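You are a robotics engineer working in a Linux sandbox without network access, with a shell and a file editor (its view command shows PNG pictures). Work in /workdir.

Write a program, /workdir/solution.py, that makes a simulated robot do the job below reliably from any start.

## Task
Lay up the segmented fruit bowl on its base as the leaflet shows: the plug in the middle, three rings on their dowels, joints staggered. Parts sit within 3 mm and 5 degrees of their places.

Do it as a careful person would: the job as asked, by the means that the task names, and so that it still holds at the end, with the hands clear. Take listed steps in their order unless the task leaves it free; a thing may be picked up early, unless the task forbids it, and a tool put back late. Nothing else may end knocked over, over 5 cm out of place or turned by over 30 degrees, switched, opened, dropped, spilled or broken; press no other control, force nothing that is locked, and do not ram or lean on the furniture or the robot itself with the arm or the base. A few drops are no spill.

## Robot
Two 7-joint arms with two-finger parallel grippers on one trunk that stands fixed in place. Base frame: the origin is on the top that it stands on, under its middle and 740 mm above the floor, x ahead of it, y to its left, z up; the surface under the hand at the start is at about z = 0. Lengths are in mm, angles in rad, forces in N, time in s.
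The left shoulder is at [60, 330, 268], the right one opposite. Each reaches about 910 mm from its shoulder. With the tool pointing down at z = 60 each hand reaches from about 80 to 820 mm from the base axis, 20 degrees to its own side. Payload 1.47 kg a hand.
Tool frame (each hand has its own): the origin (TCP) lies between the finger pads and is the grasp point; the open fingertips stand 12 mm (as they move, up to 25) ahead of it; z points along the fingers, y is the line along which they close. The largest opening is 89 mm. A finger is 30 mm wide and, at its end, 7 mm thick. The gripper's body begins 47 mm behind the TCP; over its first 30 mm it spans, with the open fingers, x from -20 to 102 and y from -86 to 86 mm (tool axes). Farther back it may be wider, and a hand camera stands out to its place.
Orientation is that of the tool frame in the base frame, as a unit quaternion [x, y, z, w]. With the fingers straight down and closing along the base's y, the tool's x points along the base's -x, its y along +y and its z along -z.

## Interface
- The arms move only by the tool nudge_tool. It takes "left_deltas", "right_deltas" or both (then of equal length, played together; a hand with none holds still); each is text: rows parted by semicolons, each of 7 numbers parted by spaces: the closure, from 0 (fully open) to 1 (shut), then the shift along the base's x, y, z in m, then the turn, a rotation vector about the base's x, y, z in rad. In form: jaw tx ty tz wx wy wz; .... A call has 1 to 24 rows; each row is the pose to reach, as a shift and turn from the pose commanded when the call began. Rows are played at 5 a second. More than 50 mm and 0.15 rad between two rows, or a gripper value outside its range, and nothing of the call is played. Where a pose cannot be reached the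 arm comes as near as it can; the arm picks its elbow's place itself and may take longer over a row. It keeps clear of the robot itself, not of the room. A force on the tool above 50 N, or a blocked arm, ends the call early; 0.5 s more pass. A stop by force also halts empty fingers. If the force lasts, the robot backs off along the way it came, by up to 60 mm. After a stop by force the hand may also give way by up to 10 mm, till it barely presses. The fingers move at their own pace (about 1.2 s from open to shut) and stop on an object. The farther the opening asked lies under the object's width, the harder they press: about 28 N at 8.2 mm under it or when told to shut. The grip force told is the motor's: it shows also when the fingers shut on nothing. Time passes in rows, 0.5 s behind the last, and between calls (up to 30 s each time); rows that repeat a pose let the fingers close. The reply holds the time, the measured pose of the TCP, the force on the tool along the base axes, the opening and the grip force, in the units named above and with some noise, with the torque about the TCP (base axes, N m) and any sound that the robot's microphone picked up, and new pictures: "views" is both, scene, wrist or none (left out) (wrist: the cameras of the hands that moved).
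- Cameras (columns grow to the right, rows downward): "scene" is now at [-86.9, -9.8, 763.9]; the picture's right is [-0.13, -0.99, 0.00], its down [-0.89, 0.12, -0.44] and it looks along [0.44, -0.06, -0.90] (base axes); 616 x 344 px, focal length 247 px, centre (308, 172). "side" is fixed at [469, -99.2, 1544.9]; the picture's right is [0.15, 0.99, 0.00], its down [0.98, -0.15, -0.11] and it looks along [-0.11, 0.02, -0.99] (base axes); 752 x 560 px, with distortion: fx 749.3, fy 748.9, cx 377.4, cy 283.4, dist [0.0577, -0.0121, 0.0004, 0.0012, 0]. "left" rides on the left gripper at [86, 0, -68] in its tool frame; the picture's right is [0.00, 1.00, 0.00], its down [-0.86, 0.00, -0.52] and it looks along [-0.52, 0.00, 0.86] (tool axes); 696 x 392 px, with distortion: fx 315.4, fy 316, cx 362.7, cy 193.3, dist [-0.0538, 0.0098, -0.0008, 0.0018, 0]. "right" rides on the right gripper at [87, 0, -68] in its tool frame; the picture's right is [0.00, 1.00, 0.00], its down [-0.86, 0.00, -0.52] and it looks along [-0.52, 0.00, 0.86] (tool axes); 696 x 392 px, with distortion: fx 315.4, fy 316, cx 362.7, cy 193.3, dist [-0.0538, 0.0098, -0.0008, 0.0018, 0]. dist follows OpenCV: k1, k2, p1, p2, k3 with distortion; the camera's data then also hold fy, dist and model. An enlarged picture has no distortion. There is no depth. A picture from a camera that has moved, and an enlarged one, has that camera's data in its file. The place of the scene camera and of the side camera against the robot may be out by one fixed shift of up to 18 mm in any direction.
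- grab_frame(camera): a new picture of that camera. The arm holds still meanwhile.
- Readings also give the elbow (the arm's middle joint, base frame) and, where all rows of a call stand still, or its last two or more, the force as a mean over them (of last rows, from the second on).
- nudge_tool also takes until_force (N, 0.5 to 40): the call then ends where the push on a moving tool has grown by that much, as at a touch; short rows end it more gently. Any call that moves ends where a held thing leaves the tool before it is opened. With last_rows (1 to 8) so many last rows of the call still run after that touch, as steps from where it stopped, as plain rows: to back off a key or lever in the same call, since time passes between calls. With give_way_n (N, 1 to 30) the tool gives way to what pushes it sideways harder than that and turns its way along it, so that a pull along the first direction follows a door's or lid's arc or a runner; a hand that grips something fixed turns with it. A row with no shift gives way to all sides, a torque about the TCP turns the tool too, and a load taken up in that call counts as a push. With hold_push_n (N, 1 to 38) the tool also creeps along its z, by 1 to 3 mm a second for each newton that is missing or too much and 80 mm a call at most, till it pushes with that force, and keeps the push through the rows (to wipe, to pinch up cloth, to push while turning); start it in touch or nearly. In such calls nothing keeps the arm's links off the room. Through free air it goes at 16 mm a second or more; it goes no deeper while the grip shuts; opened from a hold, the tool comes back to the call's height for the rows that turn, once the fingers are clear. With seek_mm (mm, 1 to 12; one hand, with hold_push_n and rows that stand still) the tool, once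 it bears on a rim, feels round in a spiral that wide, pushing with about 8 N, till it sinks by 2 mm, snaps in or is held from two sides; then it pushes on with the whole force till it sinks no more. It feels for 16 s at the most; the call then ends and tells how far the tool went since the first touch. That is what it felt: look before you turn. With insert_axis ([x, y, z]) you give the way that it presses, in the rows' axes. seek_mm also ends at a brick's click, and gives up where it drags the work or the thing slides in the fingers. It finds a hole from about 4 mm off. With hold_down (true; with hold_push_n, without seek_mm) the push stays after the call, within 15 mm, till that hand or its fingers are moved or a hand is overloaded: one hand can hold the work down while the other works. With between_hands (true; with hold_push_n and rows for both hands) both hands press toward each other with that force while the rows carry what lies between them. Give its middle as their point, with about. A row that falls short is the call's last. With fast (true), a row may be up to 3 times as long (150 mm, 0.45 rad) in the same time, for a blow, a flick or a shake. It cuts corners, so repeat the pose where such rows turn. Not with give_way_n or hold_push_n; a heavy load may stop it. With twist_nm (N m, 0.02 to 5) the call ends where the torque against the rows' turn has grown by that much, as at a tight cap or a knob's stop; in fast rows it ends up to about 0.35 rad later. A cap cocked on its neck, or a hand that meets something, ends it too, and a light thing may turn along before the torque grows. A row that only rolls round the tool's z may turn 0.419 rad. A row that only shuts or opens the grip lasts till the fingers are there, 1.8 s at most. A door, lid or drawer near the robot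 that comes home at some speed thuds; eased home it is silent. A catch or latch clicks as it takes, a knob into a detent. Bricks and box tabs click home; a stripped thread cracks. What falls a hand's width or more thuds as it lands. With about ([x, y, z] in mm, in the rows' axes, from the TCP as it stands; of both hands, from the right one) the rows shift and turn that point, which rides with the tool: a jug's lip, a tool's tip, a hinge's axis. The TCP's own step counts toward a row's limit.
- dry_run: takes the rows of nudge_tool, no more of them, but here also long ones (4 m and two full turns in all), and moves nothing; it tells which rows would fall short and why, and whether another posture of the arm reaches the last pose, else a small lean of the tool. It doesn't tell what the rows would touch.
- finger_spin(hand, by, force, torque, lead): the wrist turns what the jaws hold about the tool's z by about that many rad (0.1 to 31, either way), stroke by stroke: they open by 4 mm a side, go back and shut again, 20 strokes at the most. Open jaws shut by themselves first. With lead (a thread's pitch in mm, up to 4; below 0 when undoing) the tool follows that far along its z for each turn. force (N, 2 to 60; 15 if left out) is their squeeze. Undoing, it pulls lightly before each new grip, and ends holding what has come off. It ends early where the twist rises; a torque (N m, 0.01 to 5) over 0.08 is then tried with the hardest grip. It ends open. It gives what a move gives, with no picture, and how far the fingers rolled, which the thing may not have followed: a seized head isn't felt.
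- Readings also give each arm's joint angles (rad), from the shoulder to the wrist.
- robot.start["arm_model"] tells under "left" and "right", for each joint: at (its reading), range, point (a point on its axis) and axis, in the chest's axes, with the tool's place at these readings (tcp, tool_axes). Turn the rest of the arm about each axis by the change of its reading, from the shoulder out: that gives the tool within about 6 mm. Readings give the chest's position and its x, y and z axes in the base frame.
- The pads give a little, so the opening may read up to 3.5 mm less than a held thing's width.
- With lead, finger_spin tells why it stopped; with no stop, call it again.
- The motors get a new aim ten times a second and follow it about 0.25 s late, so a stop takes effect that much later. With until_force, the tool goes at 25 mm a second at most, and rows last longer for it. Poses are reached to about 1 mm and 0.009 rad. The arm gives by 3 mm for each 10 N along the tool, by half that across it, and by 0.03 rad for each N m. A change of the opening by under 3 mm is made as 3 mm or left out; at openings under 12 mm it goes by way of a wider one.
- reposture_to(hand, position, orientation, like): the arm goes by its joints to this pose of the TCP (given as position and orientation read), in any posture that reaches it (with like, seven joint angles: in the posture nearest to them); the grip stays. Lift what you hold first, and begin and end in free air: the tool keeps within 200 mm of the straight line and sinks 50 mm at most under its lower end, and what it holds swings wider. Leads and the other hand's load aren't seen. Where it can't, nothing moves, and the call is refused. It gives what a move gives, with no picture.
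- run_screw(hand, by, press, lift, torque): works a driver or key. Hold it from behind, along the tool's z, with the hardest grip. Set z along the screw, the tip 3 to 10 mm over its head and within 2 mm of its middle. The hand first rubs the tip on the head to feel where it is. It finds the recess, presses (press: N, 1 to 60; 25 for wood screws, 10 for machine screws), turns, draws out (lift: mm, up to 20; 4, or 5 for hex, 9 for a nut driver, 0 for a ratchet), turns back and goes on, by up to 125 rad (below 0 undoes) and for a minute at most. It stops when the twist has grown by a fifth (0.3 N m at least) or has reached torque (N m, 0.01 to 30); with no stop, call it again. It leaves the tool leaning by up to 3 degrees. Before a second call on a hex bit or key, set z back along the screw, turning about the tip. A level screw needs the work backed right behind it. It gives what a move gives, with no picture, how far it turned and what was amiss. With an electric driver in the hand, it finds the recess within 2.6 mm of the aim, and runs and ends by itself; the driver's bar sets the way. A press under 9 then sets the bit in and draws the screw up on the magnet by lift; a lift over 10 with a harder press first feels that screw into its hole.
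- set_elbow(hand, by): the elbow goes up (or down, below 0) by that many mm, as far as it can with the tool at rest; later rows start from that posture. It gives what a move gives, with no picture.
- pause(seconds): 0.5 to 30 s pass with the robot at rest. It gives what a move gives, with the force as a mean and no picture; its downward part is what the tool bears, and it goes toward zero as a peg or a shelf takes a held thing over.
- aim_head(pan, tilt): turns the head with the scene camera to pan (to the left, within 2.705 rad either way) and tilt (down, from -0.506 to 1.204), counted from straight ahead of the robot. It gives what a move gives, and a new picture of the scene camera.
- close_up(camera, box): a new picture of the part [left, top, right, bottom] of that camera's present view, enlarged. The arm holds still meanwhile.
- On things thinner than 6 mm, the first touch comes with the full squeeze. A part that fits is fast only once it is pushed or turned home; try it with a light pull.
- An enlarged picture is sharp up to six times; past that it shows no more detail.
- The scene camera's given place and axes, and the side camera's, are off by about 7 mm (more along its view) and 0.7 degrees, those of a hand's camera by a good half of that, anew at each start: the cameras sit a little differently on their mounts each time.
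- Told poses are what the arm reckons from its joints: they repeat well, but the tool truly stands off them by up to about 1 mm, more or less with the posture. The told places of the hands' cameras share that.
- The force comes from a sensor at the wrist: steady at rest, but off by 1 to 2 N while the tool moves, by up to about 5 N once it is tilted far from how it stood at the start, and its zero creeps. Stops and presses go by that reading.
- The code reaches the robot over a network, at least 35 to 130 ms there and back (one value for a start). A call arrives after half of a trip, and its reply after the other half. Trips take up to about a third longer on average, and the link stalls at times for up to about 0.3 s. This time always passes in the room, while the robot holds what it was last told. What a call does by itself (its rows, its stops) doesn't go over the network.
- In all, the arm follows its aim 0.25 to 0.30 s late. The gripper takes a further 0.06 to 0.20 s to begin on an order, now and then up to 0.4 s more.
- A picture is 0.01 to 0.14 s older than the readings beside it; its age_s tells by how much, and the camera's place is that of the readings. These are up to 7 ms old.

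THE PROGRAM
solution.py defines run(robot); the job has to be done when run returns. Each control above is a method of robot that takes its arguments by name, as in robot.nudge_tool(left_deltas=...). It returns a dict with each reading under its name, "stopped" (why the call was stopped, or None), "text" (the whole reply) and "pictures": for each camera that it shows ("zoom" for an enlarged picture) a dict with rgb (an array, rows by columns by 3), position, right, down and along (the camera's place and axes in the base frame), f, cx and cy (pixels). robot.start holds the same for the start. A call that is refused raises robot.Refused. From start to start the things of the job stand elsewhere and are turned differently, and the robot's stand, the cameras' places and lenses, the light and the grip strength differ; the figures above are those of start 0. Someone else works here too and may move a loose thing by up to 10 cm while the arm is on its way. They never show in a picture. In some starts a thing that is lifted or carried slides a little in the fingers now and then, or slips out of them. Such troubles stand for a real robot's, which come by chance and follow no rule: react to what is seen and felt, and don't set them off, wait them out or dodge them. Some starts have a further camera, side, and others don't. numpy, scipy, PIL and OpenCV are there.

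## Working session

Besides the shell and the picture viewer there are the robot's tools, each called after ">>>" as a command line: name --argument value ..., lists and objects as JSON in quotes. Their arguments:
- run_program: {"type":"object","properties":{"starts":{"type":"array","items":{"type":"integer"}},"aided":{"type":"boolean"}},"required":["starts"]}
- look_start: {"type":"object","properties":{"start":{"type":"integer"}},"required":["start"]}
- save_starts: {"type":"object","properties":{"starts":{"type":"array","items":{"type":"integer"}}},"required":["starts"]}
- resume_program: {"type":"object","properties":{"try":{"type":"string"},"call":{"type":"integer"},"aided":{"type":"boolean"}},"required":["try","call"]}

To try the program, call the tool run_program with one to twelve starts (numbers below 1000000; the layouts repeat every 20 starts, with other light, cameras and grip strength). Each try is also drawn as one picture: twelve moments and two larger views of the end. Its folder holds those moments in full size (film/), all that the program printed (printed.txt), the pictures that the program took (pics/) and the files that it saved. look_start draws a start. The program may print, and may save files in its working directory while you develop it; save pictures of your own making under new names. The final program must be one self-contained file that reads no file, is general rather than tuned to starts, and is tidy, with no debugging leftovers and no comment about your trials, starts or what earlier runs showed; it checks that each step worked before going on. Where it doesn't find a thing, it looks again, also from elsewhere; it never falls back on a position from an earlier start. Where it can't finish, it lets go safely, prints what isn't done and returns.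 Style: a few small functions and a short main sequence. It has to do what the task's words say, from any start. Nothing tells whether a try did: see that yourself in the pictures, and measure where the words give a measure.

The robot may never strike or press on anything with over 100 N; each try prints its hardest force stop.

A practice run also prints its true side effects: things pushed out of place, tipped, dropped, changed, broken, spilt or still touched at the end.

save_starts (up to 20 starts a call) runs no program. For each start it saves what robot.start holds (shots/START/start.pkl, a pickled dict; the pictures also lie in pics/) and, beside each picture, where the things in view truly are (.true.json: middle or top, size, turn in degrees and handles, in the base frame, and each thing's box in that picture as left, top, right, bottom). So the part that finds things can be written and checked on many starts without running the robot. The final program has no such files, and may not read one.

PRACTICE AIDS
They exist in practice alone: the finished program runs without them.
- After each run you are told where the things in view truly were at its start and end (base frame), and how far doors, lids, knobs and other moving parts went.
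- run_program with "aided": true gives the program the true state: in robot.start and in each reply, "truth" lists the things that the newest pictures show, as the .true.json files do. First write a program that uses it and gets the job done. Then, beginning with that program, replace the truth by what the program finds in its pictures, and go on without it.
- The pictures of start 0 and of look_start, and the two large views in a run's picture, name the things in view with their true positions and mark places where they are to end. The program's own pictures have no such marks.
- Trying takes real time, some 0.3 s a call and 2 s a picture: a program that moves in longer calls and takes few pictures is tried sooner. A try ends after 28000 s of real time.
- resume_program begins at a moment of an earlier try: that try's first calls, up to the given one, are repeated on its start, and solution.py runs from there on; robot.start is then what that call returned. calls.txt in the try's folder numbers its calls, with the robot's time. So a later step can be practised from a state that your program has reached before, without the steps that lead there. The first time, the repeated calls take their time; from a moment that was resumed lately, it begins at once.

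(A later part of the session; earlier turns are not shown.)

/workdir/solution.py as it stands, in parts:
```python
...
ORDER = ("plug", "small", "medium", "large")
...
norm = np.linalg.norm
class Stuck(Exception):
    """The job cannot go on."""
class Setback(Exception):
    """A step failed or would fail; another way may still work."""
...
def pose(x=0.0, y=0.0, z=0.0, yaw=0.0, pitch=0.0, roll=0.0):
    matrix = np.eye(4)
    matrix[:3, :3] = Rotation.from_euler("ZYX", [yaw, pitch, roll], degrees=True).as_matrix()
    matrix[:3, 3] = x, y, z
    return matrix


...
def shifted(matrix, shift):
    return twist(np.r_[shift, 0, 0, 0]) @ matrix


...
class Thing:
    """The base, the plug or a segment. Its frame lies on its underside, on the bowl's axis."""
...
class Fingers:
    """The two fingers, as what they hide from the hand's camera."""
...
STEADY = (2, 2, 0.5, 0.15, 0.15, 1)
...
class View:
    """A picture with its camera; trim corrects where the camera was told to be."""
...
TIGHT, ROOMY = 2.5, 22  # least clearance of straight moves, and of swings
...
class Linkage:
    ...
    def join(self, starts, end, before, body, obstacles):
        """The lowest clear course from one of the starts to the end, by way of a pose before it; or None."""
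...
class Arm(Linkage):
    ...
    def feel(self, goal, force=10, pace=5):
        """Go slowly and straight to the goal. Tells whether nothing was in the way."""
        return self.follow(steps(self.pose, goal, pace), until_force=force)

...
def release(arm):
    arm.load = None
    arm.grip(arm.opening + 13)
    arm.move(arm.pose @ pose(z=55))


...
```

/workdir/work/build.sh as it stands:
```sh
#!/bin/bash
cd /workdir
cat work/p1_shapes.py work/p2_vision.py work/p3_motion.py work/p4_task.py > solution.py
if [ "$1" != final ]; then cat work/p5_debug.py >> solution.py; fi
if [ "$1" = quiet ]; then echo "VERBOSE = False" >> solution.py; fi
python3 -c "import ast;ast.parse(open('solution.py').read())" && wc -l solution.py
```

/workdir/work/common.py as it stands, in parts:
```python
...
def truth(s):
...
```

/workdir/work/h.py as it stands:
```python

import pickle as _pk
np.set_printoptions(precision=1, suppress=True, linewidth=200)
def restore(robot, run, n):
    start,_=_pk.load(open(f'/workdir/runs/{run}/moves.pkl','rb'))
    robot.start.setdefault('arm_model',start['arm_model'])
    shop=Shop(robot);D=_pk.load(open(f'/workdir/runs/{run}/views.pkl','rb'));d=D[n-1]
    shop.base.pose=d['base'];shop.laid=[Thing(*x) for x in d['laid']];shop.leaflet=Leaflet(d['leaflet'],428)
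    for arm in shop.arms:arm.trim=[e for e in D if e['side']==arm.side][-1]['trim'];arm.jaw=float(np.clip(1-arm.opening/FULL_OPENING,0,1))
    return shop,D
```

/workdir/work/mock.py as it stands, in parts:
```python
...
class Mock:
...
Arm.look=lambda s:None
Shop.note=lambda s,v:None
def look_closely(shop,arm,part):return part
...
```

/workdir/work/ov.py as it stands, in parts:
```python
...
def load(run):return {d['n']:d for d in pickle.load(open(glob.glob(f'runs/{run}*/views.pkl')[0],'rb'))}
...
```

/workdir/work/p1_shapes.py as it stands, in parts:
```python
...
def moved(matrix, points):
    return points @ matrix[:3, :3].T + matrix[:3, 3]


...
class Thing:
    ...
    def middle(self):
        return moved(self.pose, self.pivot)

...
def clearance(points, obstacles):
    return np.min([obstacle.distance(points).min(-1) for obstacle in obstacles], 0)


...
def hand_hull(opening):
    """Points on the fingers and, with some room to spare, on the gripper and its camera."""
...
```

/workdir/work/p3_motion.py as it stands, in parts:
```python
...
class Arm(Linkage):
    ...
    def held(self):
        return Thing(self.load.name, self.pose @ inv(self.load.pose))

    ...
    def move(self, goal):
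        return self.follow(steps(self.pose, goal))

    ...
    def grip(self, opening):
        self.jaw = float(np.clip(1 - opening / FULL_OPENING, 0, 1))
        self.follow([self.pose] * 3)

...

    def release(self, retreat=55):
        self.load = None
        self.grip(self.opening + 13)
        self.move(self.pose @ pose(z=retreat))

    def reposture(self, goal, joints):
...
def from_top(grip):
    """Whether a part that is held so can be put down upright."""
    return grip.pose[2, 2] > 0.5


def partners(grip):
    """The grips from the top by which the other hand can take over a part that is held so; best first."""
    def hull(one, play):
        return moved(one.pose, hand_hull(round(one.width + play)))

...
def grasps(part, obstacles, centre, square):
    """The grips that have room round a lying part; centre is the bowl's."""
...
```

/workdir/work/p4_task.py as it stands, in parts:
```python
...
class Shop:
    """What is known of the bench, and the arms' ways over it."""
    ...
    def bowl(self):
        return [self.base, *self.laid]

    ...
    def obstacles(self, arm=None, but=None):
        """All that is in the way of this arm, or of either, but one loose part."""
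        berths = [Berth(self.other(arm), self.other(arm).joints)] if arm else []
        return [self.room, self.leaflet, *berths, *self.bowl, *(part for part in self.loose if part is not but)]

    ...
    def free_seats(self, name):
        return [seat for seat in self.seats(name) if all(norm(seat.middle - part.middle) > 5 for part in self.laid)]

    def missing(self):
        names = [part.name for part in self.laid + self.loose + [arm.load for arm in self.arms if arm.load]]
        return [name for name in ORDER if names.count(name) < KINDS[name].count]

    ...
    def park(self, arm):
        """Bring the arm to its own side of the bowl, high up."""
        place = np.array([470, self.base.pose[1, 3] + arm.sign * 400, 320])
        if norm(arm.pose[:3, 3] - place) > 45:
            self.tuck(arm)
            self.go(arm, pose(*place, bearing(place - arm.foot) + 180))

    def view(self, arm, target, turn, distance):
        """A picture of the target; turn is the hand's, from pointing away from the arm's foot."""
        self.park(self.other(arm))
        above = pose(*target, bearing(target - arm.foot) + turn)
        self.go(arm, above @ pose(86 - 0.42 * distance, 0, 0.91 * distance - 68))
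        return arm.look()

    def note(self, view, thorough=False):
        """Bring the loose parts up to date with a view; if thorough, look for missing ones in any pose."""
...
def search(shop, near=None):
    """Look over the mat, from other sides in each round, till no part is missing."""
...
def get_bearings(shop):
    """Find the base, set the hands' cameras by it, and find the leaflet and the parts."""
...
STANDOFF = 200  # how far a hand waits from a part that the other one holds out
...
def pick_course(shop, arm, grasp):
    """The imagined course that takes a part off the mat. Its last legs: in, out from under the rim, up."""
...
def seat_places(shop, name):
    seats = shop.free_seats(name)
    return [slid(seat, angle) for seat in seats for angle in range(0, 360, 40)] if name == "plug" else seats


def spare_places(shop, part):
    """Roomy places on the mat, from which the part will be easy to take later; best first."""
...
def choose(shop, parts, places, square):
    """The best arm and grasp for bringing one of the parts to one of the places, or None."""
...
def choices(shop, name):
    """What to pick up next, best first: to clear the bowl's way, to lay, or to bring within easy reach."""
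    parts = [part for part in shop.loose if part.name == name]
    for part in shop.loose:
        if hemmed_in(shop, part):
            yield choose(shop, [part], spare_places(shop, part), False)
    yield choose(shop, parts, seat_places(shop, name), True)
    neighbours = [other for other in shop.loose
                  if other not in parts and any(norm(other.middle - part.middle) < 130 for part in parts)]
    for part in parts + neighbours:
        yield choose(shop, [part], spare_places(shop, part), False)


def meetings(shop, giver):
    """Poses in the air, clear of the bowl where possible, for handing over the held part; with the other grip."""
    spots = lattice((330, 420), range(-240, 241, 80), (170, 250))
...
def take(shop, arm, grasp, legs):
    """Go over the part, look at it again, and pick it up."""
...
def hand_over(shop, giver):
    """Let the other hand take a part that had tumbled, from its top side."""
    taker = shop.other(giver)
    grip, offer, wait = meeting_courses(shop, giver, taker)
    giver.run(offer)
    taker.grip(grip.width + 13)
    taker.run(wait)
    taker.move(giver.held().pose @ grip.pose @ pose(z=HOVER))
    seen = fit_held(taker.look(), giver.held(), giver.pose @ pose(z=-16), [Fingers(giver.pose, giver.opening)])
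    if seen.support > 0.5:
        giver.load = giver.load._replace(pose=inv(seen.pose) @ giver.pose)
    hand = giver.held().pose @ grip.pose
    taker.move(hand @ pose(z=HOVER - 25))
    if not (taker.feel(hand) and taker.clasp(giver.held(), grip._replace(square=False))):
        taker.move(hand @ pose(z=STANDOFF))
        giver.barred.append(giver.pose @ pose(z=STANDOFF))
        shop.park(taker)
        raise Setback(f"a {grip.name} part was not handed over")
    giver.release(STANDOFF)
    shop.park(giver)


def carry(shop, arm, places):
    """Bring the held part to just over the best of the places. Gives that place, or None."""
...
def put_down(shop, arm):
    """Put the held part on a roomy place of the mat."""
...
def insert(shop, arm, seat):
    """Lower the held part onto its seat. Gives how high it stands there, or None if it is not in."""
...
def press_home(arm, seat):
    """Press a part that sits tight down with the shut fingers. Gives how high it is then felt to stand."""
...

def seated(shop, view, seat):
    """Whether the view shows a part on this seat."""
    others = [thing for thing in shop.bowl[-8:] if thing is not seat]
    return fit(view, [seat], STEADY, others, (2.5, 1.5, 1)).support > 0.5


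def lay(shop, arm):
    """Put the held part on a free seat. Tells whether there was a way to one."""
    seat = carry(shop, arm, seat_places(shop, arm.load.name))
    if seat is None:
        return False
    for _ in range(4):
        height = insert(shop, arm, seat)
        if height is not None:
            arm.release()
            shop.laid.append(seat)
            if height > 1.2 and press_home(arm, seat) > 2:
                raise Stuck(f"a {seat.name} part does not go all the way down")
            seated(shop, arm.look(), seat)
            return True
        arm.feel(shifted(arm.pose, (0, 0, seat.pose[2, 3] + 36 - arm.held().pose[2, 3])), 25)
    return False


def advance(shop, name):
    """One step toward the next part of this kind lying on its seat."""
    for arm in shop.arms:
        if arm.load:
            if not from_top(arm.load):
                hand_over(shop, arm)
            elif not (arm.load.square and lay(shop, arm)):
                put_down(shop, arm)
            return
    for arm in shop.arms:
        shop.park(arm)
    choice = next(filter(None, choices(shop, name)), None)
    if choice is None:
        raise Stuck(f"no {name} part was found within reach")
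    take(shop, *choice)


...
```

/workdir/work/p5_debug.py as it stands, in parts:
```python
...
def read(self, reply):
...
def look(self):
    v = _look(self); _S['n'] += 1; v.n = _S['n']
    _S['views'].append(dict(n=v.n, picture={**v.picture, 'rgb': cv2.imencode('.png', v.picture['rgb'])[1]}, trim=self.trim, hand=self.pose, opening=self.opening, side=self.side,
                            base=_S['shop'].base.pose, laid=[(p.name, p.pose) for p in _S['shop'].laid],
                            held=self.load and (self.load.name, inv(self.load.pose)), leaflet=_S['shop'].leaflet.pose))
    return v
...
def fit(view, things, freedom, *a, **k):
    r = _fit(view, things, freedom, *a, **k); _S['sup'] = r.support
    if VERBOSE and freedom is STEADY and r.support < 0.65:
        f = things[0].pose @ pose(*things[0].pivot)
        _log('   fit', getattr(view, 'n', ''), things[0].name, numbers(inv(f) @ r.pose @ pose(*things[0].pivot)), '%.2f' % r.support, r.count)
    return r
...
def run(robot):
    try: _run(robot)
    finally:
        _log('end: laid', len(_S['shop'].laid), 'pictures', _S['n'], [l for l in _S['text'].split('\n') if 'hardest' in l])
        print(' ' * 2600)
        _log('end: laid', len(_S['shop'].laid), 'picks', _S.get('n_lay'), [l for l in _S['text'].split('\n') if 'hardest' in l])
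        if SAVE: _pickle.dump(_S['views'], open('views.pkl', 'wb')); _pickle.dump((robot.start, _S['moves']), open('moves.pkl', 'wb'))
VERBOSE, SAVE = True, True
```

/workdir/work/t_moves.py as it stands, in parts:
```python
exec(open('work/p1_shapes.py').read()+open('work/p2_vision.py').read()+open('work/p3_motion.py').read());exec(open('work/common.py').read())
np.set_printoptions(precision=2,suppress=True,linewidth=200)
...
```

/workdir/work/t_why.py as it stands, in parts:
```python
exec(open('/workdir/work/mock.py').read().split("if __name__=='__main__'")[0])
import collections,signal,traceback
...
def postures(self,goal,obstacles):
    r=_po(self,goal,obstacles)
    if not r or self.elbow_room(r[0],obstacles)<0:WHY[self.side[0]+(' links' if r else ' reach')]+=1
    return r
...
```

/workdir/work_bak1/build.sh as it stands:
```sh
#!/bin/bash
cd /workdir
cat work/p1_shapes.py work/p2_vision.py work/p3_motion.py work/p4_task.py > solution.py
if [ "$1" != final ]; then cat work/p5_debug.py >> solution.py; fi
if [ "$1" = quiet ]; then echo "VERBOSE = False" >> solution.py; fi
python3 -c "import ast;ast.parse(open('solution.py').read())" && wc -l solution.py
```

```bash
cd /workdir; python3 - <<'E'
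s=open('work/p4_task.py').read()
s=s.replace('''    for part in parts + neighbours:
        yield choose(shop, [part], spare_places(shop, part), False)
''','''    for part in parts + neighbours:
        yield choose(shop, [part], spare_places(shop, part), False)
        if part.name == "plug" and not part.flat:  # either end of it may come up
            part.pose = part.pose @ pose(z=part.kind.height, roll=180)
            yield choose(shop, [part], spare_places(shop, part), False)
''')
old=s[s.index('def seated'):]
s=s.replace(old,'''def seated(shop, view, seat):
    """Whether the view shows a part on this seat."""
    others = [thing for thing in shop.bowl[-8:] if thing is not seat]
    seen = fit(view, [seat], STEADY, others, (3, 2, 1.5, 1))
    return seen.support > 0.55 and norm(Thing(seat.name, seen.pose).middle - seat.middle) < 4


def confirm(shop, arm, seat):
    """See that the part stays on its seat with the hand off; if in doubt, from other sides too."""
    if seated(shop, arm.look(), seat):
        return
    for turn in (180, 110, 250):
        with contextlib.suppress(Setback):
            if seated(shop, shop.view(arm, seat.middle, turn, 230), seat):
                return
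    shop.laid.remove(seat)
    raise Setback(f"a {seat.name} part did not stay on its seat")


def lay(shop, arm):
    """Put the held part on a free seat. Tells whether it went in."""
    seat = carry(shop, arm, seat_places(shop, arm.load.name))
    for _ in range(4 if seat else 0):
        height = insert(shop, arm, seat)
        if height is not None:
            arm.release()
            shop.laid.append(seat)
            if height > 1.2 and press_home(arm, seat) > 2.5:
                raise Stuck(f"a {seat.name} part does not go all the way down")
            confirm(shop, arm, seat)
            return True
        arm.feel(shifted(arm.pose, (0, 0, seat.pose[2, 3] + 36 - arm.held().pose[2, 3])), 25)
    return False


def advance(shop, name):
    """One step toward the next part of this kind lying on its seat."""
    for arm in shop.arms:
        if arm.load:
            if not from_top(arm.load):
                hand_over(shop, arm)
            elif not (arm.load.square and lay(shop, arm)):
                put_down(shop, arm)
            return
    for arm in shop.arms:
        shop.park(arm)
    choice = next(filter(None, choices(shop, name)), None)
    if choice is None:
        raise Stuck(f"no {name} part was found within reach")
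    take(shop, *choice)


def lay_all(shop, name):
    for _ in range(60):
        if not shop.free_seats(name):
            return
        try:
            advance(shop, name)
        except Setback as setback:
            print(setback)
            if not any(arm.load for arm in shop.arms):
                search(shop, min((arm.pose[:3, 3] for arm in shop.arms), key=lambda place: place[2]))
    raise Stuck(f"the {name} parts could not be laid")


def withdraw(shop):
    """Put down what is still held, and take the hands away from the bowl."""
    for arm in shop.arms:
        with contextlib.suppress(Setback, Stuck):
            if arm.load and from_top(arm.load):
                put_down(shop, arm)
        with contextlib.suppress(Setback):
            if arm.load:
                arm.feel(shifted(arm.pose, (0, 0, -arm.pose[2, 3])), 5)
                arm.release()
        with contextlib.suppress(Setback):
            if shop.leaflet:
                shop.park(arm)


def run(robot):
    shop = Shop(robot)
    try:
        get_bearings(shop)
        for name in ORDER:
            lay_all(shop, name)
    except (Stuck, robot.Refused) as trouble:
        left = ", ".join(f"{len(shop.free_seats(name))} {name}" for name in ORDER)
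        print(f"Not done: {trouble}. Parts still to be laid: {left}.")
    withdraw(shop)
''')
open('work/p4_task.py','w').write(s)
s=open('work/mock.py').read()
s=s.replace("Shop.note=lambda s,v:None","Shop.note=lambda s,v,**k:None")
open('work/mock.py','w').write(s)
E
cat > work/x3.py <<'E'
def run(robot):
    shop,D=restore(robot,'017_start5',79)
    for d in D[58:]:
        pic=dict(d['picture']);pic['rgb']=cv2.imdecode(pic['rgb'],1)
        if d['n'] in (59,62,63,64,66,73):shop.note(View(pic,d['trim'],Fingers(d['hand'],d['opening'])),True)
    print(len(shop.loose),shop.missing())
    try: lay_all(shop,'small')
    except Stuck as e:print(e)
    withdraw(shop)
E
cat work/p[1-4]*.py work/h.py work/x3.py work/p5_debug.py > solution.py
```

```text
(no output)
```

>>> resume_program --try "017_start5" --call 290

```text
start 5: the program ran to its end; ended at 542 s after 32 calls; force stops 0; side effects: none; picture: runs/020_start5/film.png
truly, at the start (base frame, mm): yew plug middle [175.0, 150.0, 13.0], turned 171.0 degrees; small birch segment middle [279.0, 242.0, 16.0], turned 161.0 degrees; small birch segment middle [351.0, 449.0, 16.0], turned 26.0 degrees; small birch segment middle [93.0, -189.0, 16.0], turned 54.0 degrees; small birch segment middle [386.0, -86.0, 16.0], turned -2.0 degrees; medium walnut segment middle [214.0, 441.0, 16.0], turned 140.0 degrees; medium walnut segment middle [440.0, 251.0, 16.0], turned -176.0 degrees; medium walnut segment middle [307.0, -28.0, 16.0], turned 8.0 degrees; medium walnut segment middle [596.0, -234.0, 16.0], turned 166.0 degrees; large birch segment middle [362.0, 287.0, 10.0], turned -1.0 degrees; large birch segment middle [482.0, 447.0, 10.0], turned 169.0 degrees; large birch segment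 middle [162.0, 33.0, 10.0], turned -139.0 degrees; large birch segment middle [350.0, -309.0, 10.0], turned -18.0 degrees; bowl leaflet middle [619.0, 136.0, 133.0], turned -90.0 degrees
truly, at the end (base frame, mm): yew plug middle [350.0, 107.0, 54.0], turned -22.0 degrees; small birch segment middle [350.0, 51.0, 68.0], turned -90.0 degrees; small birch segment middle [294.0, 107.0, 68.0], turned 180.0 degrees; small birch segment middle [141.0, -221.0, 24.0], turned 120.0 degrees; small birch segment middle [235.0, -170.0, 16.0], turned 44.0 degrees; medium walnut segment middle [440.0, 251.0, 16.0], turned -176.0 degrees; medium walnut segment middle [307.0, -28.0, 16.0], turned 8.0 degrees; medium walnut segment middle [596.0, -234.0, 16.0], turned 166.0 degrees; large birch segment middle [362.0, 287.0, 10.0], turned -1.0 degrees; large birch segment middle [482.0, 447.0, 10.0], turned 169.0 degrees; large birch segment middle [162.0, 33.0, 10.0], turned -139.0 degrees; large birch segment middle [350.0, -309.0, 10.0], turned -18.0 degrees
                                                                                                                                                                                                                                                                                                                                                                                                                                                                                                                                                                                                                                                                                                                                                                                                                                                                                                                                                                                                                                                                                                                                                                                                                                                                                                                                                                                  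                                                                                                                                                                                                                                                                                                                                                                                                                                                                                                                                                                                                                                                                                                                                                                                                                                                                                                                                                                                                                                                                                                                                                                              
[ 542|  94] end: laid 3 picks 1 []
```

```bash
cd /workdir; sed -i "s/print(' ' \* 2600)/print(' ' * 2600 * PAD)/; s/^VERBOSE, SAVE = True, True/VERBOSE, SAVE, PAD = True, True, 1/" work/p5_debug.py; grep -v '^ *$' runs/020_start5/printed.txt | cut -c1-220
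```

```text
[ 473|  10]  note  5 missing ['small', 'medium', 'large'] [('small', array([ 440., -102.,   19.]), 137)]
[ 473|  12]  note  8 missing ['small', 'medium'] [('small', array([ 440., -102.,   19.]), 137)]
[ 473|  14]  note  9 missing ['small'] [('small', array([ 440., -102.,   19.]), 137)]
[ 473|  15]  note  10 missing [] [('small', array([ 440., -102.,   19.]), 137), ('small', array([ 135., -223.,   18.]), 91)]
10 []
[ 473|  16] no choice [('small', array([ 439., -102.])), ('small', array([ 135., -223.]))] True 0.0s
[ 473|  18] FETCH small [ 439. -102.] right phi -20 lean 90 w 20 open 28 pull 0 cost 4.0 1.3s
[ 505|  42] MEET right [408.8 -94.7 193.7 -76.1  35.   28.9] grip [ 39.7  50.7  29.7 124.   55.    0. ] 0.4s
the left arm has no clear way
the left arm has no clear way
the left arm has no clear way
the left arm has no clear way
the left arm has no clear way
the left arm has no clear way
the left arm has no clear way
the left arm has no clear way
the left arm has no clear way
the left arm has no clear way
the left arm has no clear way
the left arm has no clear way
the left arm has no clear way
the left arm has no clear way
the left arm has no clear way
the left arm has no clear way
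the left arm has no clear way
the left arm has no clear way
the left arm has no clear way
the left arm has no clear way
the left arm has no clear way
the left arm has no clear way
the left arm has no clear way
the left arm has no clear way
the left arm has no clear way
the left arm has no clear way
the left arm has no clear way
the left arm has no clear way
the left arm has no clear way
the left arm has no clear way
the left arm has no clear way
the left arm has no clear way
the left arm has no clear way
the left arm has no clear way
the left arm has no clear way
the left arm has no clear way
the left arm has no clear way
the left arm has no clear way
the left arm has no clear way
the left arm has no clear way
the left arm has no clear way
the left arm has no clear way
the left arm has no clear way
the left arm has no clear way
the left arm has no clear way
the left arm has no clear way
the left arm has no clear way
the left arm has no clear way
the left arm has no clear way
the left arm has no clear way
the left arm has no clear way
the left arm has no clear way
the left arm has no clear way
the left arm has no clear way
the left arm has no clear way
the left arm has no clear way
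the left arm has no clear way
the small parts could not be laid
[ 542|  94] end: laid 3 pictures 3 []
[ 542|  94] end: laid 3 picks 1 []
```

View /workdir/runs/020_start5/film.png

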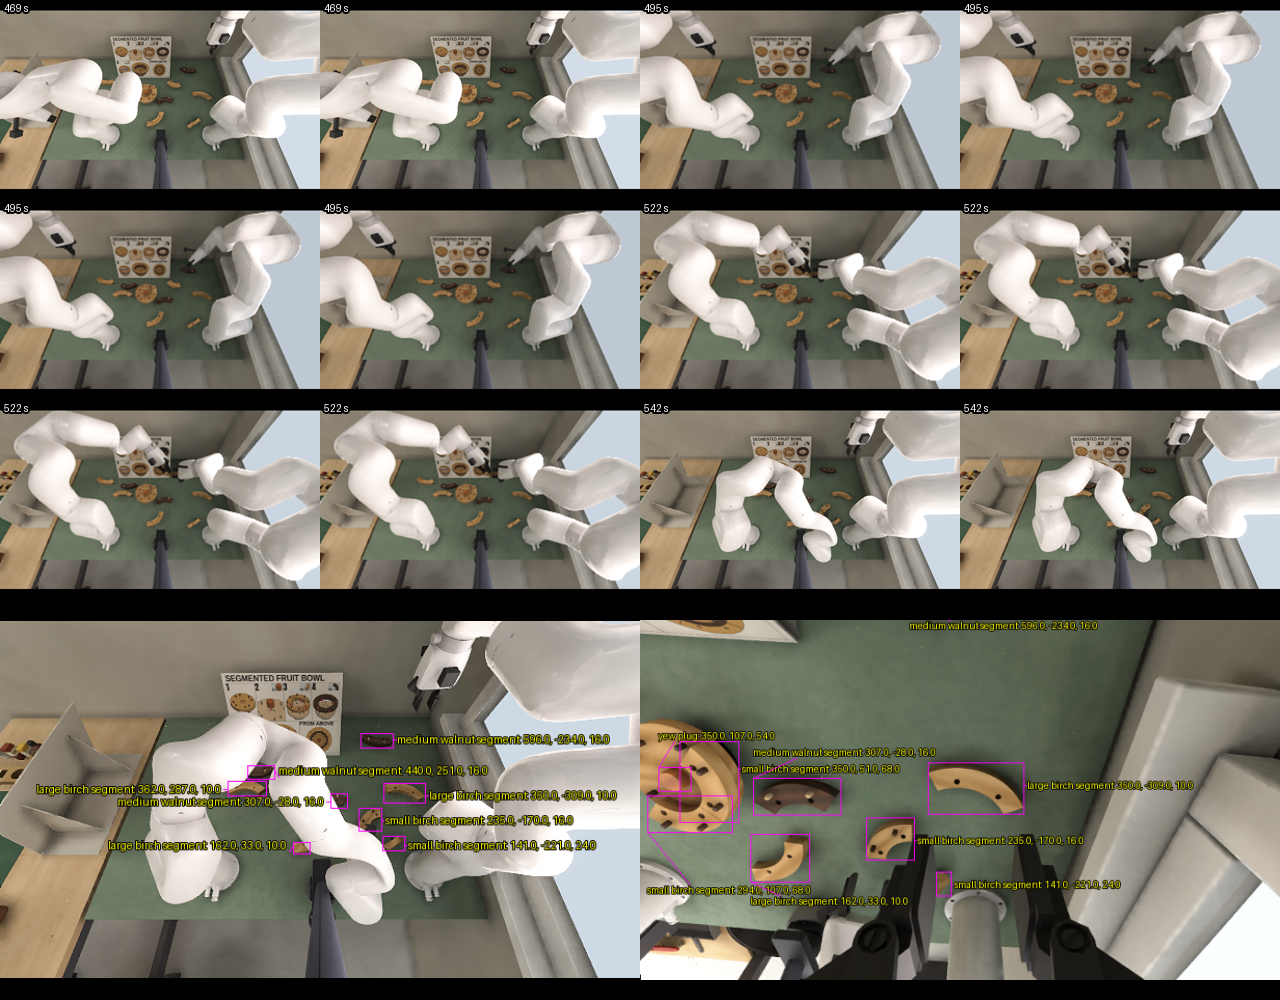

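```bash
cd /workdir; python3 - <<'E'
s=open('work/p3_motion.py').read()
s=s.replace('''    def release(self, retreat=55):
        self.load = None
        self.grip(self.opening + 13)
        self.move(self.pose @ pose(z=retreat))
''','''    def release(self, retreat=(0, 0, 55)):
        self.load = None
        self.grip(self.opening + 13)
        self.move(shifted(self.pose, retreat))
''')
open('work/p3_motion.py','w').write(s)
s=open('work/p4_task.py').read()
s=s.replace("giver.release(STANDOFF)","giver.release(STANDOFF * giver.pose[:3, 2])")
s=s.replace('''    for arm in shop.arms:
        shop.park(arm)
    choice =''','''    for arm in shop.arms:
        with contextlib.suppress(Setback):
            shop.park(arm)
    choice =''')
open('work/p4_task.py','w').write(s)
E
cat work/p[1-4]*.py work/h.py work/x3.py work/p5_debug.py > solution.py; echo "PAD = 0" >> solution.py
```

```text
(no output)
```

>>> resume_program --try "017_start5" --call 290

```text
start 5: the program ran to its end; ended at 590 s after 63 calls; force stops 0; side effects: none; picture: runs/021_start5/film.png
truly, at the start (base frame, mm): yew plug middle [175.0, 150.0, 13.0], turned 171.0 degrees; small birch segment middle [279.0, 242.0, 16.0], turned 161.0 degrees; small birch segment middle [351.0, 449.0, 16.0], turned 26.0 degrees; small birch segment middle [93.0, -189.0, 16.0], turned 54.0 degrees; small birch segment middle [386.0, -86.0, 16.0], turned -2.0 degrees; medium walnut segment middle [214.0, 441.0, 16.0], turned 140.0 degrees; medium walnut segment middle [440.0, 251.0, 16.0], turned -176.0 degrees; medium walnut segment middle [307.0, -28.0, 16.0], turned 8.0 degrees; medium walnut segment middle [596.0, -234.0, 16.0], turned 166.0 degrees; large birch segment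 middle [362.0, 287.0, 10.0], turned -1.0 degrees; large birch segment middle [482.0, 447.0, 10.0], turned 169.0 degrees; large birch segment middle [162.0, 33.0, 10.0], turned -139.0 degrees; large birch segment middle [350.0, -309.0, 10.0], turned -18.0 degrees; bowl leaflet middle [619.0, 136.0, 133.0], turned -90.0 degrees
truly, at the end (base frame, mm): yew plug middle [350.0, 107.0, 54.0], turned -22.0 degrees; small birch segment middle [350.0, 51.0, 68.0], turned -90.0 degrees; small birch segment middle [294.0, 107.0, 68.0], turned 180.0 degrees; small birch segment middle [141.0, -221.0, 24.0], turned 120.0 degrees; small birch segment middle [406.0, 107.0, 68.0], turned 0.0 degrees; medium walnut segment middle [440.0, 251.0, 16.0], turned -176.0 degrees; medium walnut segment middle [307.0, -28.0, 16.0], turned 8.0 degrees; medium walnut segment middle [596.0, -234.0, 16.0], turned 166.0 degrees; large birch segment middle [362.0, 287.0, 10.0], turned -1.0 degrees; large birch segment middle [482.0, 447.0, 10.0], turned 169.0 degrees; large birch segment middle [162.0, 33.0, 10.0], turned -139.0 degrees; large birch segment middle [350.0, -309.0, 10.0], turned -18.0 degrees; rack leaflet middle [322.0, 841.0, 133.0], turned 180.0 degrees
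[ 473|   9]  note  5 missing ['small', 'medium', 'large'] [('small', array([ 440., -102.,   19.]), 137)]
[ 473|  12]  note  8 missing ['small', 'medium'] [('small', array([ 440., -102.,   19.]), 137)]
[ 473|  14]  note  9 missing ['small'] [('small', array([ 440., -102.,   19.]), 137)]
[ 473|  15]  note  10 missing [] [('small', array([ 440., -102.,   19.]), 137), ('small', array([ 135., -223.,   18.]), 91)]
10 []
[ 473|  16] no choice [('small', array([ 439., -102.])), ('small', array([ 135., -223.]))] True 0.0s
[ 473|  17] FETCH small [ 439. -102.] right phi -20 lean 90 w 20 open 28 pull 0 cost 4.0 1.3s
[ 505|  42] MEET right [408.6 -95.4 193.7 -76.   34.9  28.9] grip [ 39.7  50.7  29.7 124.   55.    0. ] 0.4s
[ 550|  92] LAY small [ 240. -164.] left phi 0 lean 0 w 38 open 52 pull 0 cost 0.0 0.3s
[ 559|  98]  note 4 10 missing [] [('small', array([ 136., -224.,   18.]), 90)]
[ 590| 126] no choice [('small', array([ 136., -224.]))] True 0.0s
[ 590| 127] no choice [('small', array([ 136., -224.]))] False 1.1s
no small part was found within reach
[ 590| 127] end: laid 4 pictures 9 []

[ 590| 127] end: laid 4 picks 2 []
```

```bash
cd /workdir; cat work/t_why.py | head -30; cat > work/t_odd2.py <<'E'
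exec(open('/workdir/work/mock.py').read().split("if __name__")[0])
from collections import Counter
s=5;PARTS,LEAF=truth(s);BASE=BASES[s];LOG=[]
r=Mock(pickle.load(open(f'/workdir/shots/{s}/start.pkl','rb')));shop=Shop(r);get_bearings(shop)
for a in shop.arms:shop.park(a)
shop.loose=[p for p in shop.loose if p.name in('medium','large')]
p=Thing('small',pose(yaw=30)@pose(pitch=90))
for yaw in (30,120,210,300):
  p=Thing('small',pose(yaw=yaw)@pose(pitch=90));p.pose=shifted(p.pose,np.r_[136,-224,0]-np.r_[p.middle[:2],p.hull()[:,2].min()]);shop.loose.append(p)
  G=list(grasps(p,shop.obstacles(but=p),shop.base.middle,False));C=Counter()
  for g in G:
    has=any(partners(g.grip));hand=p.pose@g.grip.pose
    for arm in shop.arms:
        ob=shop.obstacles(arm,p)
        if clearance(moved(hand,hand_hull(g.opening)),ob)<TIGHT:why='berth'
        elif not arm.postures(hand,ob):why='nopost'
        else:
            try:pick_course(shop,arm,g);why='ok'
            except Setback:why='noway'
        C[arm.side,why,has]+=1
  print(yaw,len(G),dict(C));shop.loose.pop()
E
python3 work/t_odd2.py
```

```text
exec(open('/workdir/work/mock.py').read().split("if __name__=='__main__'")[0])
import collections,signal,traceback
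WHY=collections.Counter()
_kc=keeps_clear
def keeps_clear(points,obstacles,margin,strict=False):
    if _kc(points,obstacles,margin,strict):return True
    o=next(o for o in obstacles if not _kc(points,[o],margin,strict))
    WHY[f"m{margin} {getattr(o,'name',getattr(o,'side',type(o).__name__))}"]+=1;return False
_po=Linkage.postures
def postures(self,goal,obstacles):
    r=_po(self,goal,obstacles)
    if not r or self.elbow_room(r[0],obstacles)<0:WHY[self.side[0]+(' links' if r else ' reach')]+=1
    return r
Linkage.postures=postures
_choose=choose
def choose(shop,parts,places,square):
    WHY.clear();t=time.time();r=_choose(shop,parts,places,square)
    if not r or time.time()-t>3:print('  ',bool(r),'%.0fs'%(time.time()-t),square,[(p.name,p.middle[:2]) for p in parts],len(places),dict(WHY.most_common(6)),flush=True)
    return r
_go=Shop.go
def go(self,arm,goal):
    WHY.clear()
    try:_go(self,arm,goal)
    except Setback: print('  go',arm.side,numbers(goal),dict(WHY.most_common(4)));raise
Shop.go=go
_carry=carry
def carry(shop,arm,places):
    WHY.clear();r=_carry(shop,arm,places)
    if r is None:print('  carry',len(places),dict(WHY.most_common(4)))
    return r
30 84 {('left', 'berth', False): 51, ('right', 'nopost', False): 41, ('left', 'berth', True): 31, ('right', 'noway', True): 9, ('right', 'noway', False): 12, ('right', 'nopost', True): 22, ('left', 'noway', False): 2}
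120 67 {('left', 'berth', True): 17, ('right', 'noway', True): 10, ('left', 'berth', False): 24, ('right', 'noway', False): 4, ('left', 'noway', True): 6, ('right', 'nopost', True): 15, ('left', 'noway', False): 12, ('right', 'nopost', False): 36, ('left', 'ok', True): 2, ('left', 'ok', False): 6, ('right', 'ok', False): 2}
210 84 {('left', 'berth', False): 51, ('right', 'nopost', False): 41, ('left', 'berth', True): 31, ('right', 'noway', True): 9, ('right', 'noway', False): 12, ('right', 'nopost', True): 22, ('left', 'noway', False): 2}
300 67 {('left', 'berth', False): 24, ('right', 'nopost', False): 36, ('left', 'berth', True): 17, ('right', 'noway', True): 10, ('right', 'noway', False): 4, ('left', 'noway', True): 6, ('right', 'nopost', True): 15, ('left', 'noway', False): 12, ('left', 'ok', True): 2, ('left', 'ok', False): 6, ('right', 'ok', False): 2}
```

```bash
cd /workdir/work; cat all.sh; (python3 mock.py 0 5 12 & python3 mock.py 1 18 6 & wait) 2>&1 | cut -c1-260; ./build.sh
```

```text
cd /workdir/work
timeout 500 python3 t_why.py 0 1 2 4 5 6 7 8 11 13 > o1.txt 2>&1 &
timeout 500 python3 t_why.py 9 10 12 14 15 16 17 18 19 3 > o2.txt 2>&1; wait
cut -c1-${1:-200} o1.txt o2.txt | grep -v "False [0-2]s True" | uniq -c | head -50
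1 cpu 8 robot 385 dev 113 sink 4 lay small[103.  29.] l phi18 lean15 w38 o52 p15 c4.5; lay large[ 203. -381.] r phi-16 lean15 w33 o47 p0 c2.5; FETCH large[ 198. -690.] r phi23 lean45 w33 o47 p0 c5.5
0 cpu 13 robot 476 dev 101 sink 9 FETCH medium[440. -61.] r phi-24 lean0 w38 o52 p15 c3.0; FETCH medium[ 422. -218.] r phi0 lean0 w38 o52 p0 c0.0; lay small[ 553. -351.] r phi12 lean0 w38 o46 p0 c3.3; FETCH small[ 204. -404.] r phi11 lean30 w38 o52 p0 c3.0; FE
18 cpu 9 robot 395 dev 104 sink 18 FETCH small[ 207. -250.] l phi34 lean0 w38 o52 p0 c2.8
5 cpu 12 robot 395 dev 74 sink 0 FETCH small[  97. -184.] l phi21 lean30 w8 o22 p0 c10.0
6 cpu 8 robot 372 dev 129 sink 1 
12 cpu 10 robot 452 dev 99 sink 23 FETCH large[ 186. -316.] r phi13 lean45 w33 o47 p0 c7.0; FETCH medium[ 84. 188.] r phi13 lean45 w38 o52 p0 c4.5
1588 solution.py
```

>>> run_program --starts '[20,21,32,26,33,34,35,36,37,38,39,25]'

```text
start 20: the program ran to its end; ended at 658 s after 441 calls; force stops 0; side effects: none; picture: runs/022_start20/film.png
truly, at the start (base frame, mm): yew plug middle [212.0, -213.0, 13.0], turned -13.0 degrees; small birch segment middle [213.0, 23.0, 16.0], turned -59.0 degrees; small birch segment middle [272.0, 319.0, 16.0], turned -22.0 degrees; small birch segment middle [211.0, -404.0, 16.0], turned 179.0 degrees; small birch segment middle [552.0, -357.0, 16.0], turned 79.0 degrees; medium walnut segment middle [204.0, 180.0, 16.0], turned -117.0 degrees; medium walnut segment middle [449.0, -62.0, 16.0], turned 172.0 degrees; medium walnut segment middle [426.0, -226.0, 16.0], turned 120.0 degrees; medium walnut segment middle [558.0, -482.0, 16.0], turned 168.0 degrees; large birch segment middle [587.0, 196.0, 10.0], turned -110.0 degrees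; large birch segment middle [493.0, 383.0, 10.0], turned -88.0 degrees; large birch segment middle [52.0, -179.0, 10.0], turned 23.0 degrees; large birch segment middle [397.0, -442.0, 10.0], turned 177.0 degrees; bowl leaflet middle [629.0, -93.0, 133.0], turned -90.0 degrees
truly, at the end (base frame, mm): yew plug middle [350.0, -93.0, 54.0], turned -14.0 degrees; small birch segment middle [406.0, -93.0, 68.0], turned 0.0 degrees; small birch segment middle [350.0, -37.0, 68.0], turned 90.0 degrees; small birch segment middle [350.0, -148.0, 68.0], turned -90.0 degrees; small birch segment middle [294.0, -93.0, 68.0], turned -180.0 degrees; medium walnut segment middle [301.0, -141.0, 88.0], turned -134.0 degrees; medium walnut segment middle [300.0, -44.0, 88.0], turned 135.0 degrees; medium walnut segment middle [399.0, -141.0, 88.0], turned -45.0 degrees; medium walnut segment middle [398.0, -44.0, 88.0], turned 45.0 degrees; large birch segment middle [349.0, -12.0, 102.0], turned 90.0 degrees; large birch segment middle [269.0, -93.0, 102.0], turned 180.0 degrees; large birch segment middle [350.0, -173.0, 102.0], turned -90.0 degrees; large birch segment middle [430.0, -92.0, 102.0], turned 1.0 degrees; rack leaflet middle [322.0, 641.0, 133.0], turned 180.0 degrees
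                                                                                                                                                                                                                                                                                                                                                                                                                                                                                                                                                                                                                                                                                                                                                                                                                                                                                                                                                                                                                                                                                                                                                                                                                                                                                                                                                                                                                                                                                                                                                                                                                                                                                                                                                                                                                                                                                                                                                                                                                                                                                                                                                                                                                                                                                                                                                                                                                                                                                                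                                                              
[ 658| 854] end: laid 13 picks 17 []

start 21: the program ran to its end; ended at 386 s after 247 calls; force stops 0; side effects: none; picture: runs/022_start21/film.png
truly, at the start (base frame, mm): yew plug middle [249.0, -18.0, 13.0], turned 73.0 degrees; small birch segment middle [97.0, 31.0, 16.0], turned -15.0 degrees; small birch segment middle [396.0, 213.0, 16.0], turned -10.0 degrees; small birch segment middle [271.0, -488.0, 16.0], turned 93.0 degrees; small birch segment middle [361.0, -383.0, 16.0], turned -129.0 degrees; medium walnut segment middle [296.0, 203.0, 16.0], turned 1.0 degrees; medium walnut segment middle [447.0, 15.0, 16.0], turned -8.0 degrees; medium walnut segment middle [168.0, -170.0, 16.0], turned 137.0 degrees; medium walnut segment middle [430.0, -556.0, 16.0], turned -116.0 degrees; large birch segment middle [334.0, -20.0, 10.0], turned 19.0 degrees; large birch segment middle [585.0, 175.0, 10.0], turned -119.0 degrees; large birch segment middle [206.0, -392.0, 10.0], turned 106.0 degrees; large birch segment middle [188.0, -686.0, 10.0], turned -20.0 degrees; bowl leaflet middle [609.0, -243.0, 133.0], turned -86.0 degrees
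truly, at the end (base frame, mm): yew plug middle [350.0, -194.0, 58.0], turned 113.0 degrees; small birch segment middle [350.0, -137.0, 68.0], turned 90.0 degrees; small birch segment middle [294.0, -194.0, 68.0], turned -180.0 degrees; small birch segment middle [350.0, -249.0, 68.0], turned -89.0 degrees; small birch segment middle [406.0, -193.0, 68.0], turned 0.0 degrees; medium walnut segment middle [301.0, -243.0, 88.0], turned -134.0 degrees; medium walnut segment middle [301.0, -144.0, 88.0], turned 136.0 degrees; medium walnut segment middle [398.0, -144.0, 88.0], turned 46.0 degrees; medium walnut segment middle [430.0, -556.0, 16.0], turned -116.0 degrees; large birch segment middle [334.0, -20.0, 10.0], turned 19.0 degrees; large birch segment middle [585.0, 175.0, 10.0], turned -119.0 degrees; large birch segment middle [206.0, -392.0, 10.0], turned 106.0 degrees; large birch segment middle [188.0, -686.0, 10.0], turned -20.0 degrees; bowl leaflet middle [609.0, -243.0, 133.0], turned -86.0 degrees; rack leaflet middle [322.0, 541.0, 133.0], turned 180.0 degrees
                                                                                                                                                                                                                                                                                                                                                                                                                                                                                                                                                                                                                                                                                                                                                                                                                                                                                                                                                                                                                                                                                                                                                                                                                                                                                                                                                        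                                                                                                                                                                                                                                                                                                                                                                                                                                                                                                                                                                                                                                                                                                                                                                                                                                                                                                                                                                                                                                                                                                                                                                                                        
[ 386| 492] end: laid 8 picks 8 []

start 32: the program ran to its end; ended at 737 s after 480 calls; force stops 0; side effects: none; picture: runs/022_start32/film.png
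truly, at the start (base frame, mm): yew plug middle [204.0, -130.0, 13.0], turned -122.0 degrees; small birch segment middle [33.0, -148.0, 16.0], turned 159.0 degrees; small birch segment middle [278.0, 238.0, 16.0], turned 15.0 degrees; small birch segment middle [181.0, -490.0, 16.0], turned 151.0 degrees; small birch segment middle [389.0, -352.0, 16.0], turned 15.0 degrees; medium walnut segment middle [83.0, 197.0, 16.0], turned -85.0 degrees; medium walnut segment middle [390.0, -25.0, 16.0], turned -18.0 degrees; medium walnut segment middle [303.0, -333.0, 16.0], turned -5.0 degrees; medium walnut segment middle [472.0, -603.0, 16.0], turned 55.0 degrees; large birch segment middle [238.0, 75.0, 10.0], turned 144.0 degrees; large birch segment middle [461.0, 212.0, 10.0], turned 67.0 degrees; large birch segment middle [174.0, -315.0, 10.0], turned -4.0 degrees; large birch segment middle [298.0, -506.0, 10.0], turned -5.0 degrees; bowl leaflet middle [558.0, -251.0, 133.0], turned -92.0 degrees
truly, at the end (base frame, mm): yew plug middle [300.0, -144.0, 57.0], turned -82.0 degrees; small birch segment middle [300.0, -87.0, 68.0], turned 90.0 degrees; small birch segment middle [244.0, -143.0, 68.0], turned -180.0 degrees; small birch segment middle [300.0, -199.0, 68.0], turned -90.0 degrees; small birch segment middle [356.0, -143.0, 68.0], turned 0.0 degrees; medium walnut segment middle [251.0, -94.0, 88.0], turned 135.0 degrees; medium walnut segment middle [350.0, -192.0, 88.0], turned -45.0 degrees; medium walnut segment middle [349.0, -94.0, 88.0], turned 46.0 degrees; medium walnut segment middle [252.0, -192.0, 88.0], turned -134.0 degrees; large birch segment middle [308.0, 72.0, 10.0], turned -139.0 degrees; large birch segment middle [219.0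, -143.0, 102.0], turned -179.0 degrees; large birch segment middle [174.0, -315.0, 10.0], turned -4.0 degrees; large birch segment middle [382.0, -142.0, 102.0], turned 0.0 degrees; bowl leaflet middle [558.0, -251.0, 133.0], turned -92.0 degrees
                                                                                                                                                                                                                                                                                                                                                                                                                                                                                                                                                                                                                                                                                                                                                                                                                                                                                                                                                                                                                                                                                                                                                                                                                                                                                                                                                                                                                                                                                                                                                                                                                                                                                                                                                                                                                                                                                                                                                                                                                                                                                                                                                                                                                                        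                                                                                                                                                                                                                                                                                                                      
[ 737| 913] end: laid 12 picks 20 []

start 26: the program ran to its end; ended at 626 s after 420 calls; force stops 0; side effects: none; picture: runs/022_start26/film.png
truly, at the start (base frame, mm): yew plug middle [249.0, 47.0, 13.0], turned -70.0 degrees; small birch segment middle [199.0, 431.0, 16.0], turned -76.0 degrees; small birch segment middle [344.0, 469.0, 16.0], turned 75.0 degrees; small birch segment middle [239.0, -223.0, 16.0], turned 39.0 degrees; small birch segment middle [472.0, -26.0, 16.0], turned 10.0 degrees; medium walnut segment middle [281.0, 574.0, 16.0], turned -90.0 degrees; medium walnut segment middle [209.0, 161.0, 16.0], turned -84.0 degrees; medium walnut segment middle [371.0, -47.0, 16.0], turned -10.0 degrees; medium walnut segment middle [556.0, -326.0, 16.0], turned 159.0 degrees; large birch segment middle [366.0, 302.0, 10.0], turned 9.0 degrees; large birch segment middle [449.0, 459.0, 10.0], turned 1.0 degrees; large birch segment middle [235.0, -17.0, 10.0], turned -88.0 degrees; large birch segment middle [421.0, -298.0, 10.0], turned 162.0 degrees; bowl leaflet middle [630.0, 83.0, 133.0], turned -91.0 degrees
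truly, at the end (base frame, mm): yew plug middle [350.0, 107.0, 55.0], turned -70.0 degrees; small birch segment middle [350.0, 163.0, 68.0], turned 90.0 degrees; small birch segment middle [294.0, 107.0, 68.0], turned -180.0 degrees; small birch segment middle [350.0, 51.0, 68.0], turned -90.0 degrees; small birch segment middle [406.0, 107.0, 68.0], turned 0.0 degrees; medium walnut segment middle [301.0, 155.0, 88.0], turned 135.0 degrees; medium walnut segment middle [399.0, 58.0, 88.0], turned -45.0 degrees; medium walnut segment middle [399.0, 155.0, 88.0], turned 45.0 degrees; medium walnut segment middle [301.0, 58.0, 88.0], turned -135.0 degrees; large birch segment middle [431.0, 106.0, 102.0], turned 0.0 degrees; large birch segment middle [350.0, 26.0, 102.0], turned -91.0 degrees; large birch segment middle [269.0, 107.0, 102.0], turned -180.0 degrees; large birch segment middle [350.0, 187.0, 102.0], turned 90.0 degrees; rack leaflet middle [322.0, 841.0, 133.0], turned 180.0 degrees
                                                                                                                                                                                                                                                                                                                                                                                                                                                                                                                                                                                                                                                                                                                                                                                                                                                                                                                                                                                                                                                                                                                                                                                                                                                                                                                                                                                                                                        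                                                                                                                                                                                                                                                                                                                                                                                                                                                                                                                                                                                                                                                                                                                                                                                                                                                                                                                                                                                                                                                                                                                      
[ 626| 855] end: laid 13 picks 16 []

start 33: the program ran to its end; ended at 647 s after 437 calls; force stops 0; side effects: none; picture: runs/022_start33/film.png
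truly, at the start (base frame, mm): yew plug middle [459.0, 83.0, 13.0], turned 52.0 degrees; small birch segment middle [234.0, 287.0, 16.0], turned -37.0 degrees; small birch segment middle [324.0, 514.0, 16.0], turned 171.0 degrees; small birch segment middle [261.0, -335.0, 16.0], turned 160.0 degrees; small birch segment middle [549.0, -244.0, 16.0], turned 165.0 degrees; medium walnut segment middle [189.0, 421.0, 16.0], turned 103.0 degrees; medium walnut segment middle [417.0, 259.0, 16.0], turned -22.0 degrees; medium walnut segment middle [107.0, 54.0, 16.0], turned -172.0 degrees; medium walnut segment middle [379.0, -62.0, 16.0], turned 54.0 degrees; large birch segment middle [168.0, 542.0, 10.0], turned -114.0 degrees; large birch segment middle [492.0, 454.0, 10.0], turned 134.0 degrees; large birch segment middle [222.0, -184.0, 10.0], turned -94.0 degrees; large birch segment middle [418.0, -240.0, 10.0], turned 30.0 degrees; bowl leaflet middle [619.0, 80.0, 133.0], turned -87.0 degrees
truly, at the end (base frame, mm): yew plug middle [350.0, 107.0, 55.0], turned 92.0 degrees; small birch segment middle [350.0, 51.0, 68.0], turned -90.0 degrees; small birch segment middle [294.0, 107.0, 68.0], turned -179.0 degrees; small birch segment middle [350.0, 163.0, 68.0], turned 90.0 degrees; small birch segment middle [406.0, 107.0, 68.0], turned 0.0 degrees; medium walnut segment middle [399.0, 58.0, 88.0], turned -45.0 degrees; medium walnut segment middle [301.0, 155.0, 88.0], turned 135.0 degrees; medium walnut segment middle [302.0, 57.0, 88.0], turned -135.0 degrees; medium walnut segment middle [399.0, 156.0, 88.0], turned 46.0 degrees; large birch segment middle [350.0, 26.0, 102.0], turned -89.0 degrees; large birch segment middle [269.0, 106.0,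 102.0], turned -179.0 degrees; large birch segment middle [349.0, 187.0, 102.0], turned 90.0 degrees; large birch segment middle [431.0, 108.0, 102.0], turned 0.0 degrees; rack leaflet middle [322.0, 841.0, 133.0], turned 180.0 degrees
                                                                                                                                                                                                                                                                                                                                                                                                                                                                                                                                                                                                                                                                                                                                                                                                                                                                                                                                                                                                                                                                                                                                                                                                                                                                                                                                                                                                                                                                                                                                                                                                                                                                                                                                                                                                                                                                                                                                                                                                                                                                                                                                                                                                                                                   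                                                                                                                                                                                                                                                                                                           
[ 647| 812] end: laid 13 picks 17 []

start 34: the program ran to its end; ended at 729 s after 451 calls; force stops 0; side effects: none; picture: runs/022_start34/film.png
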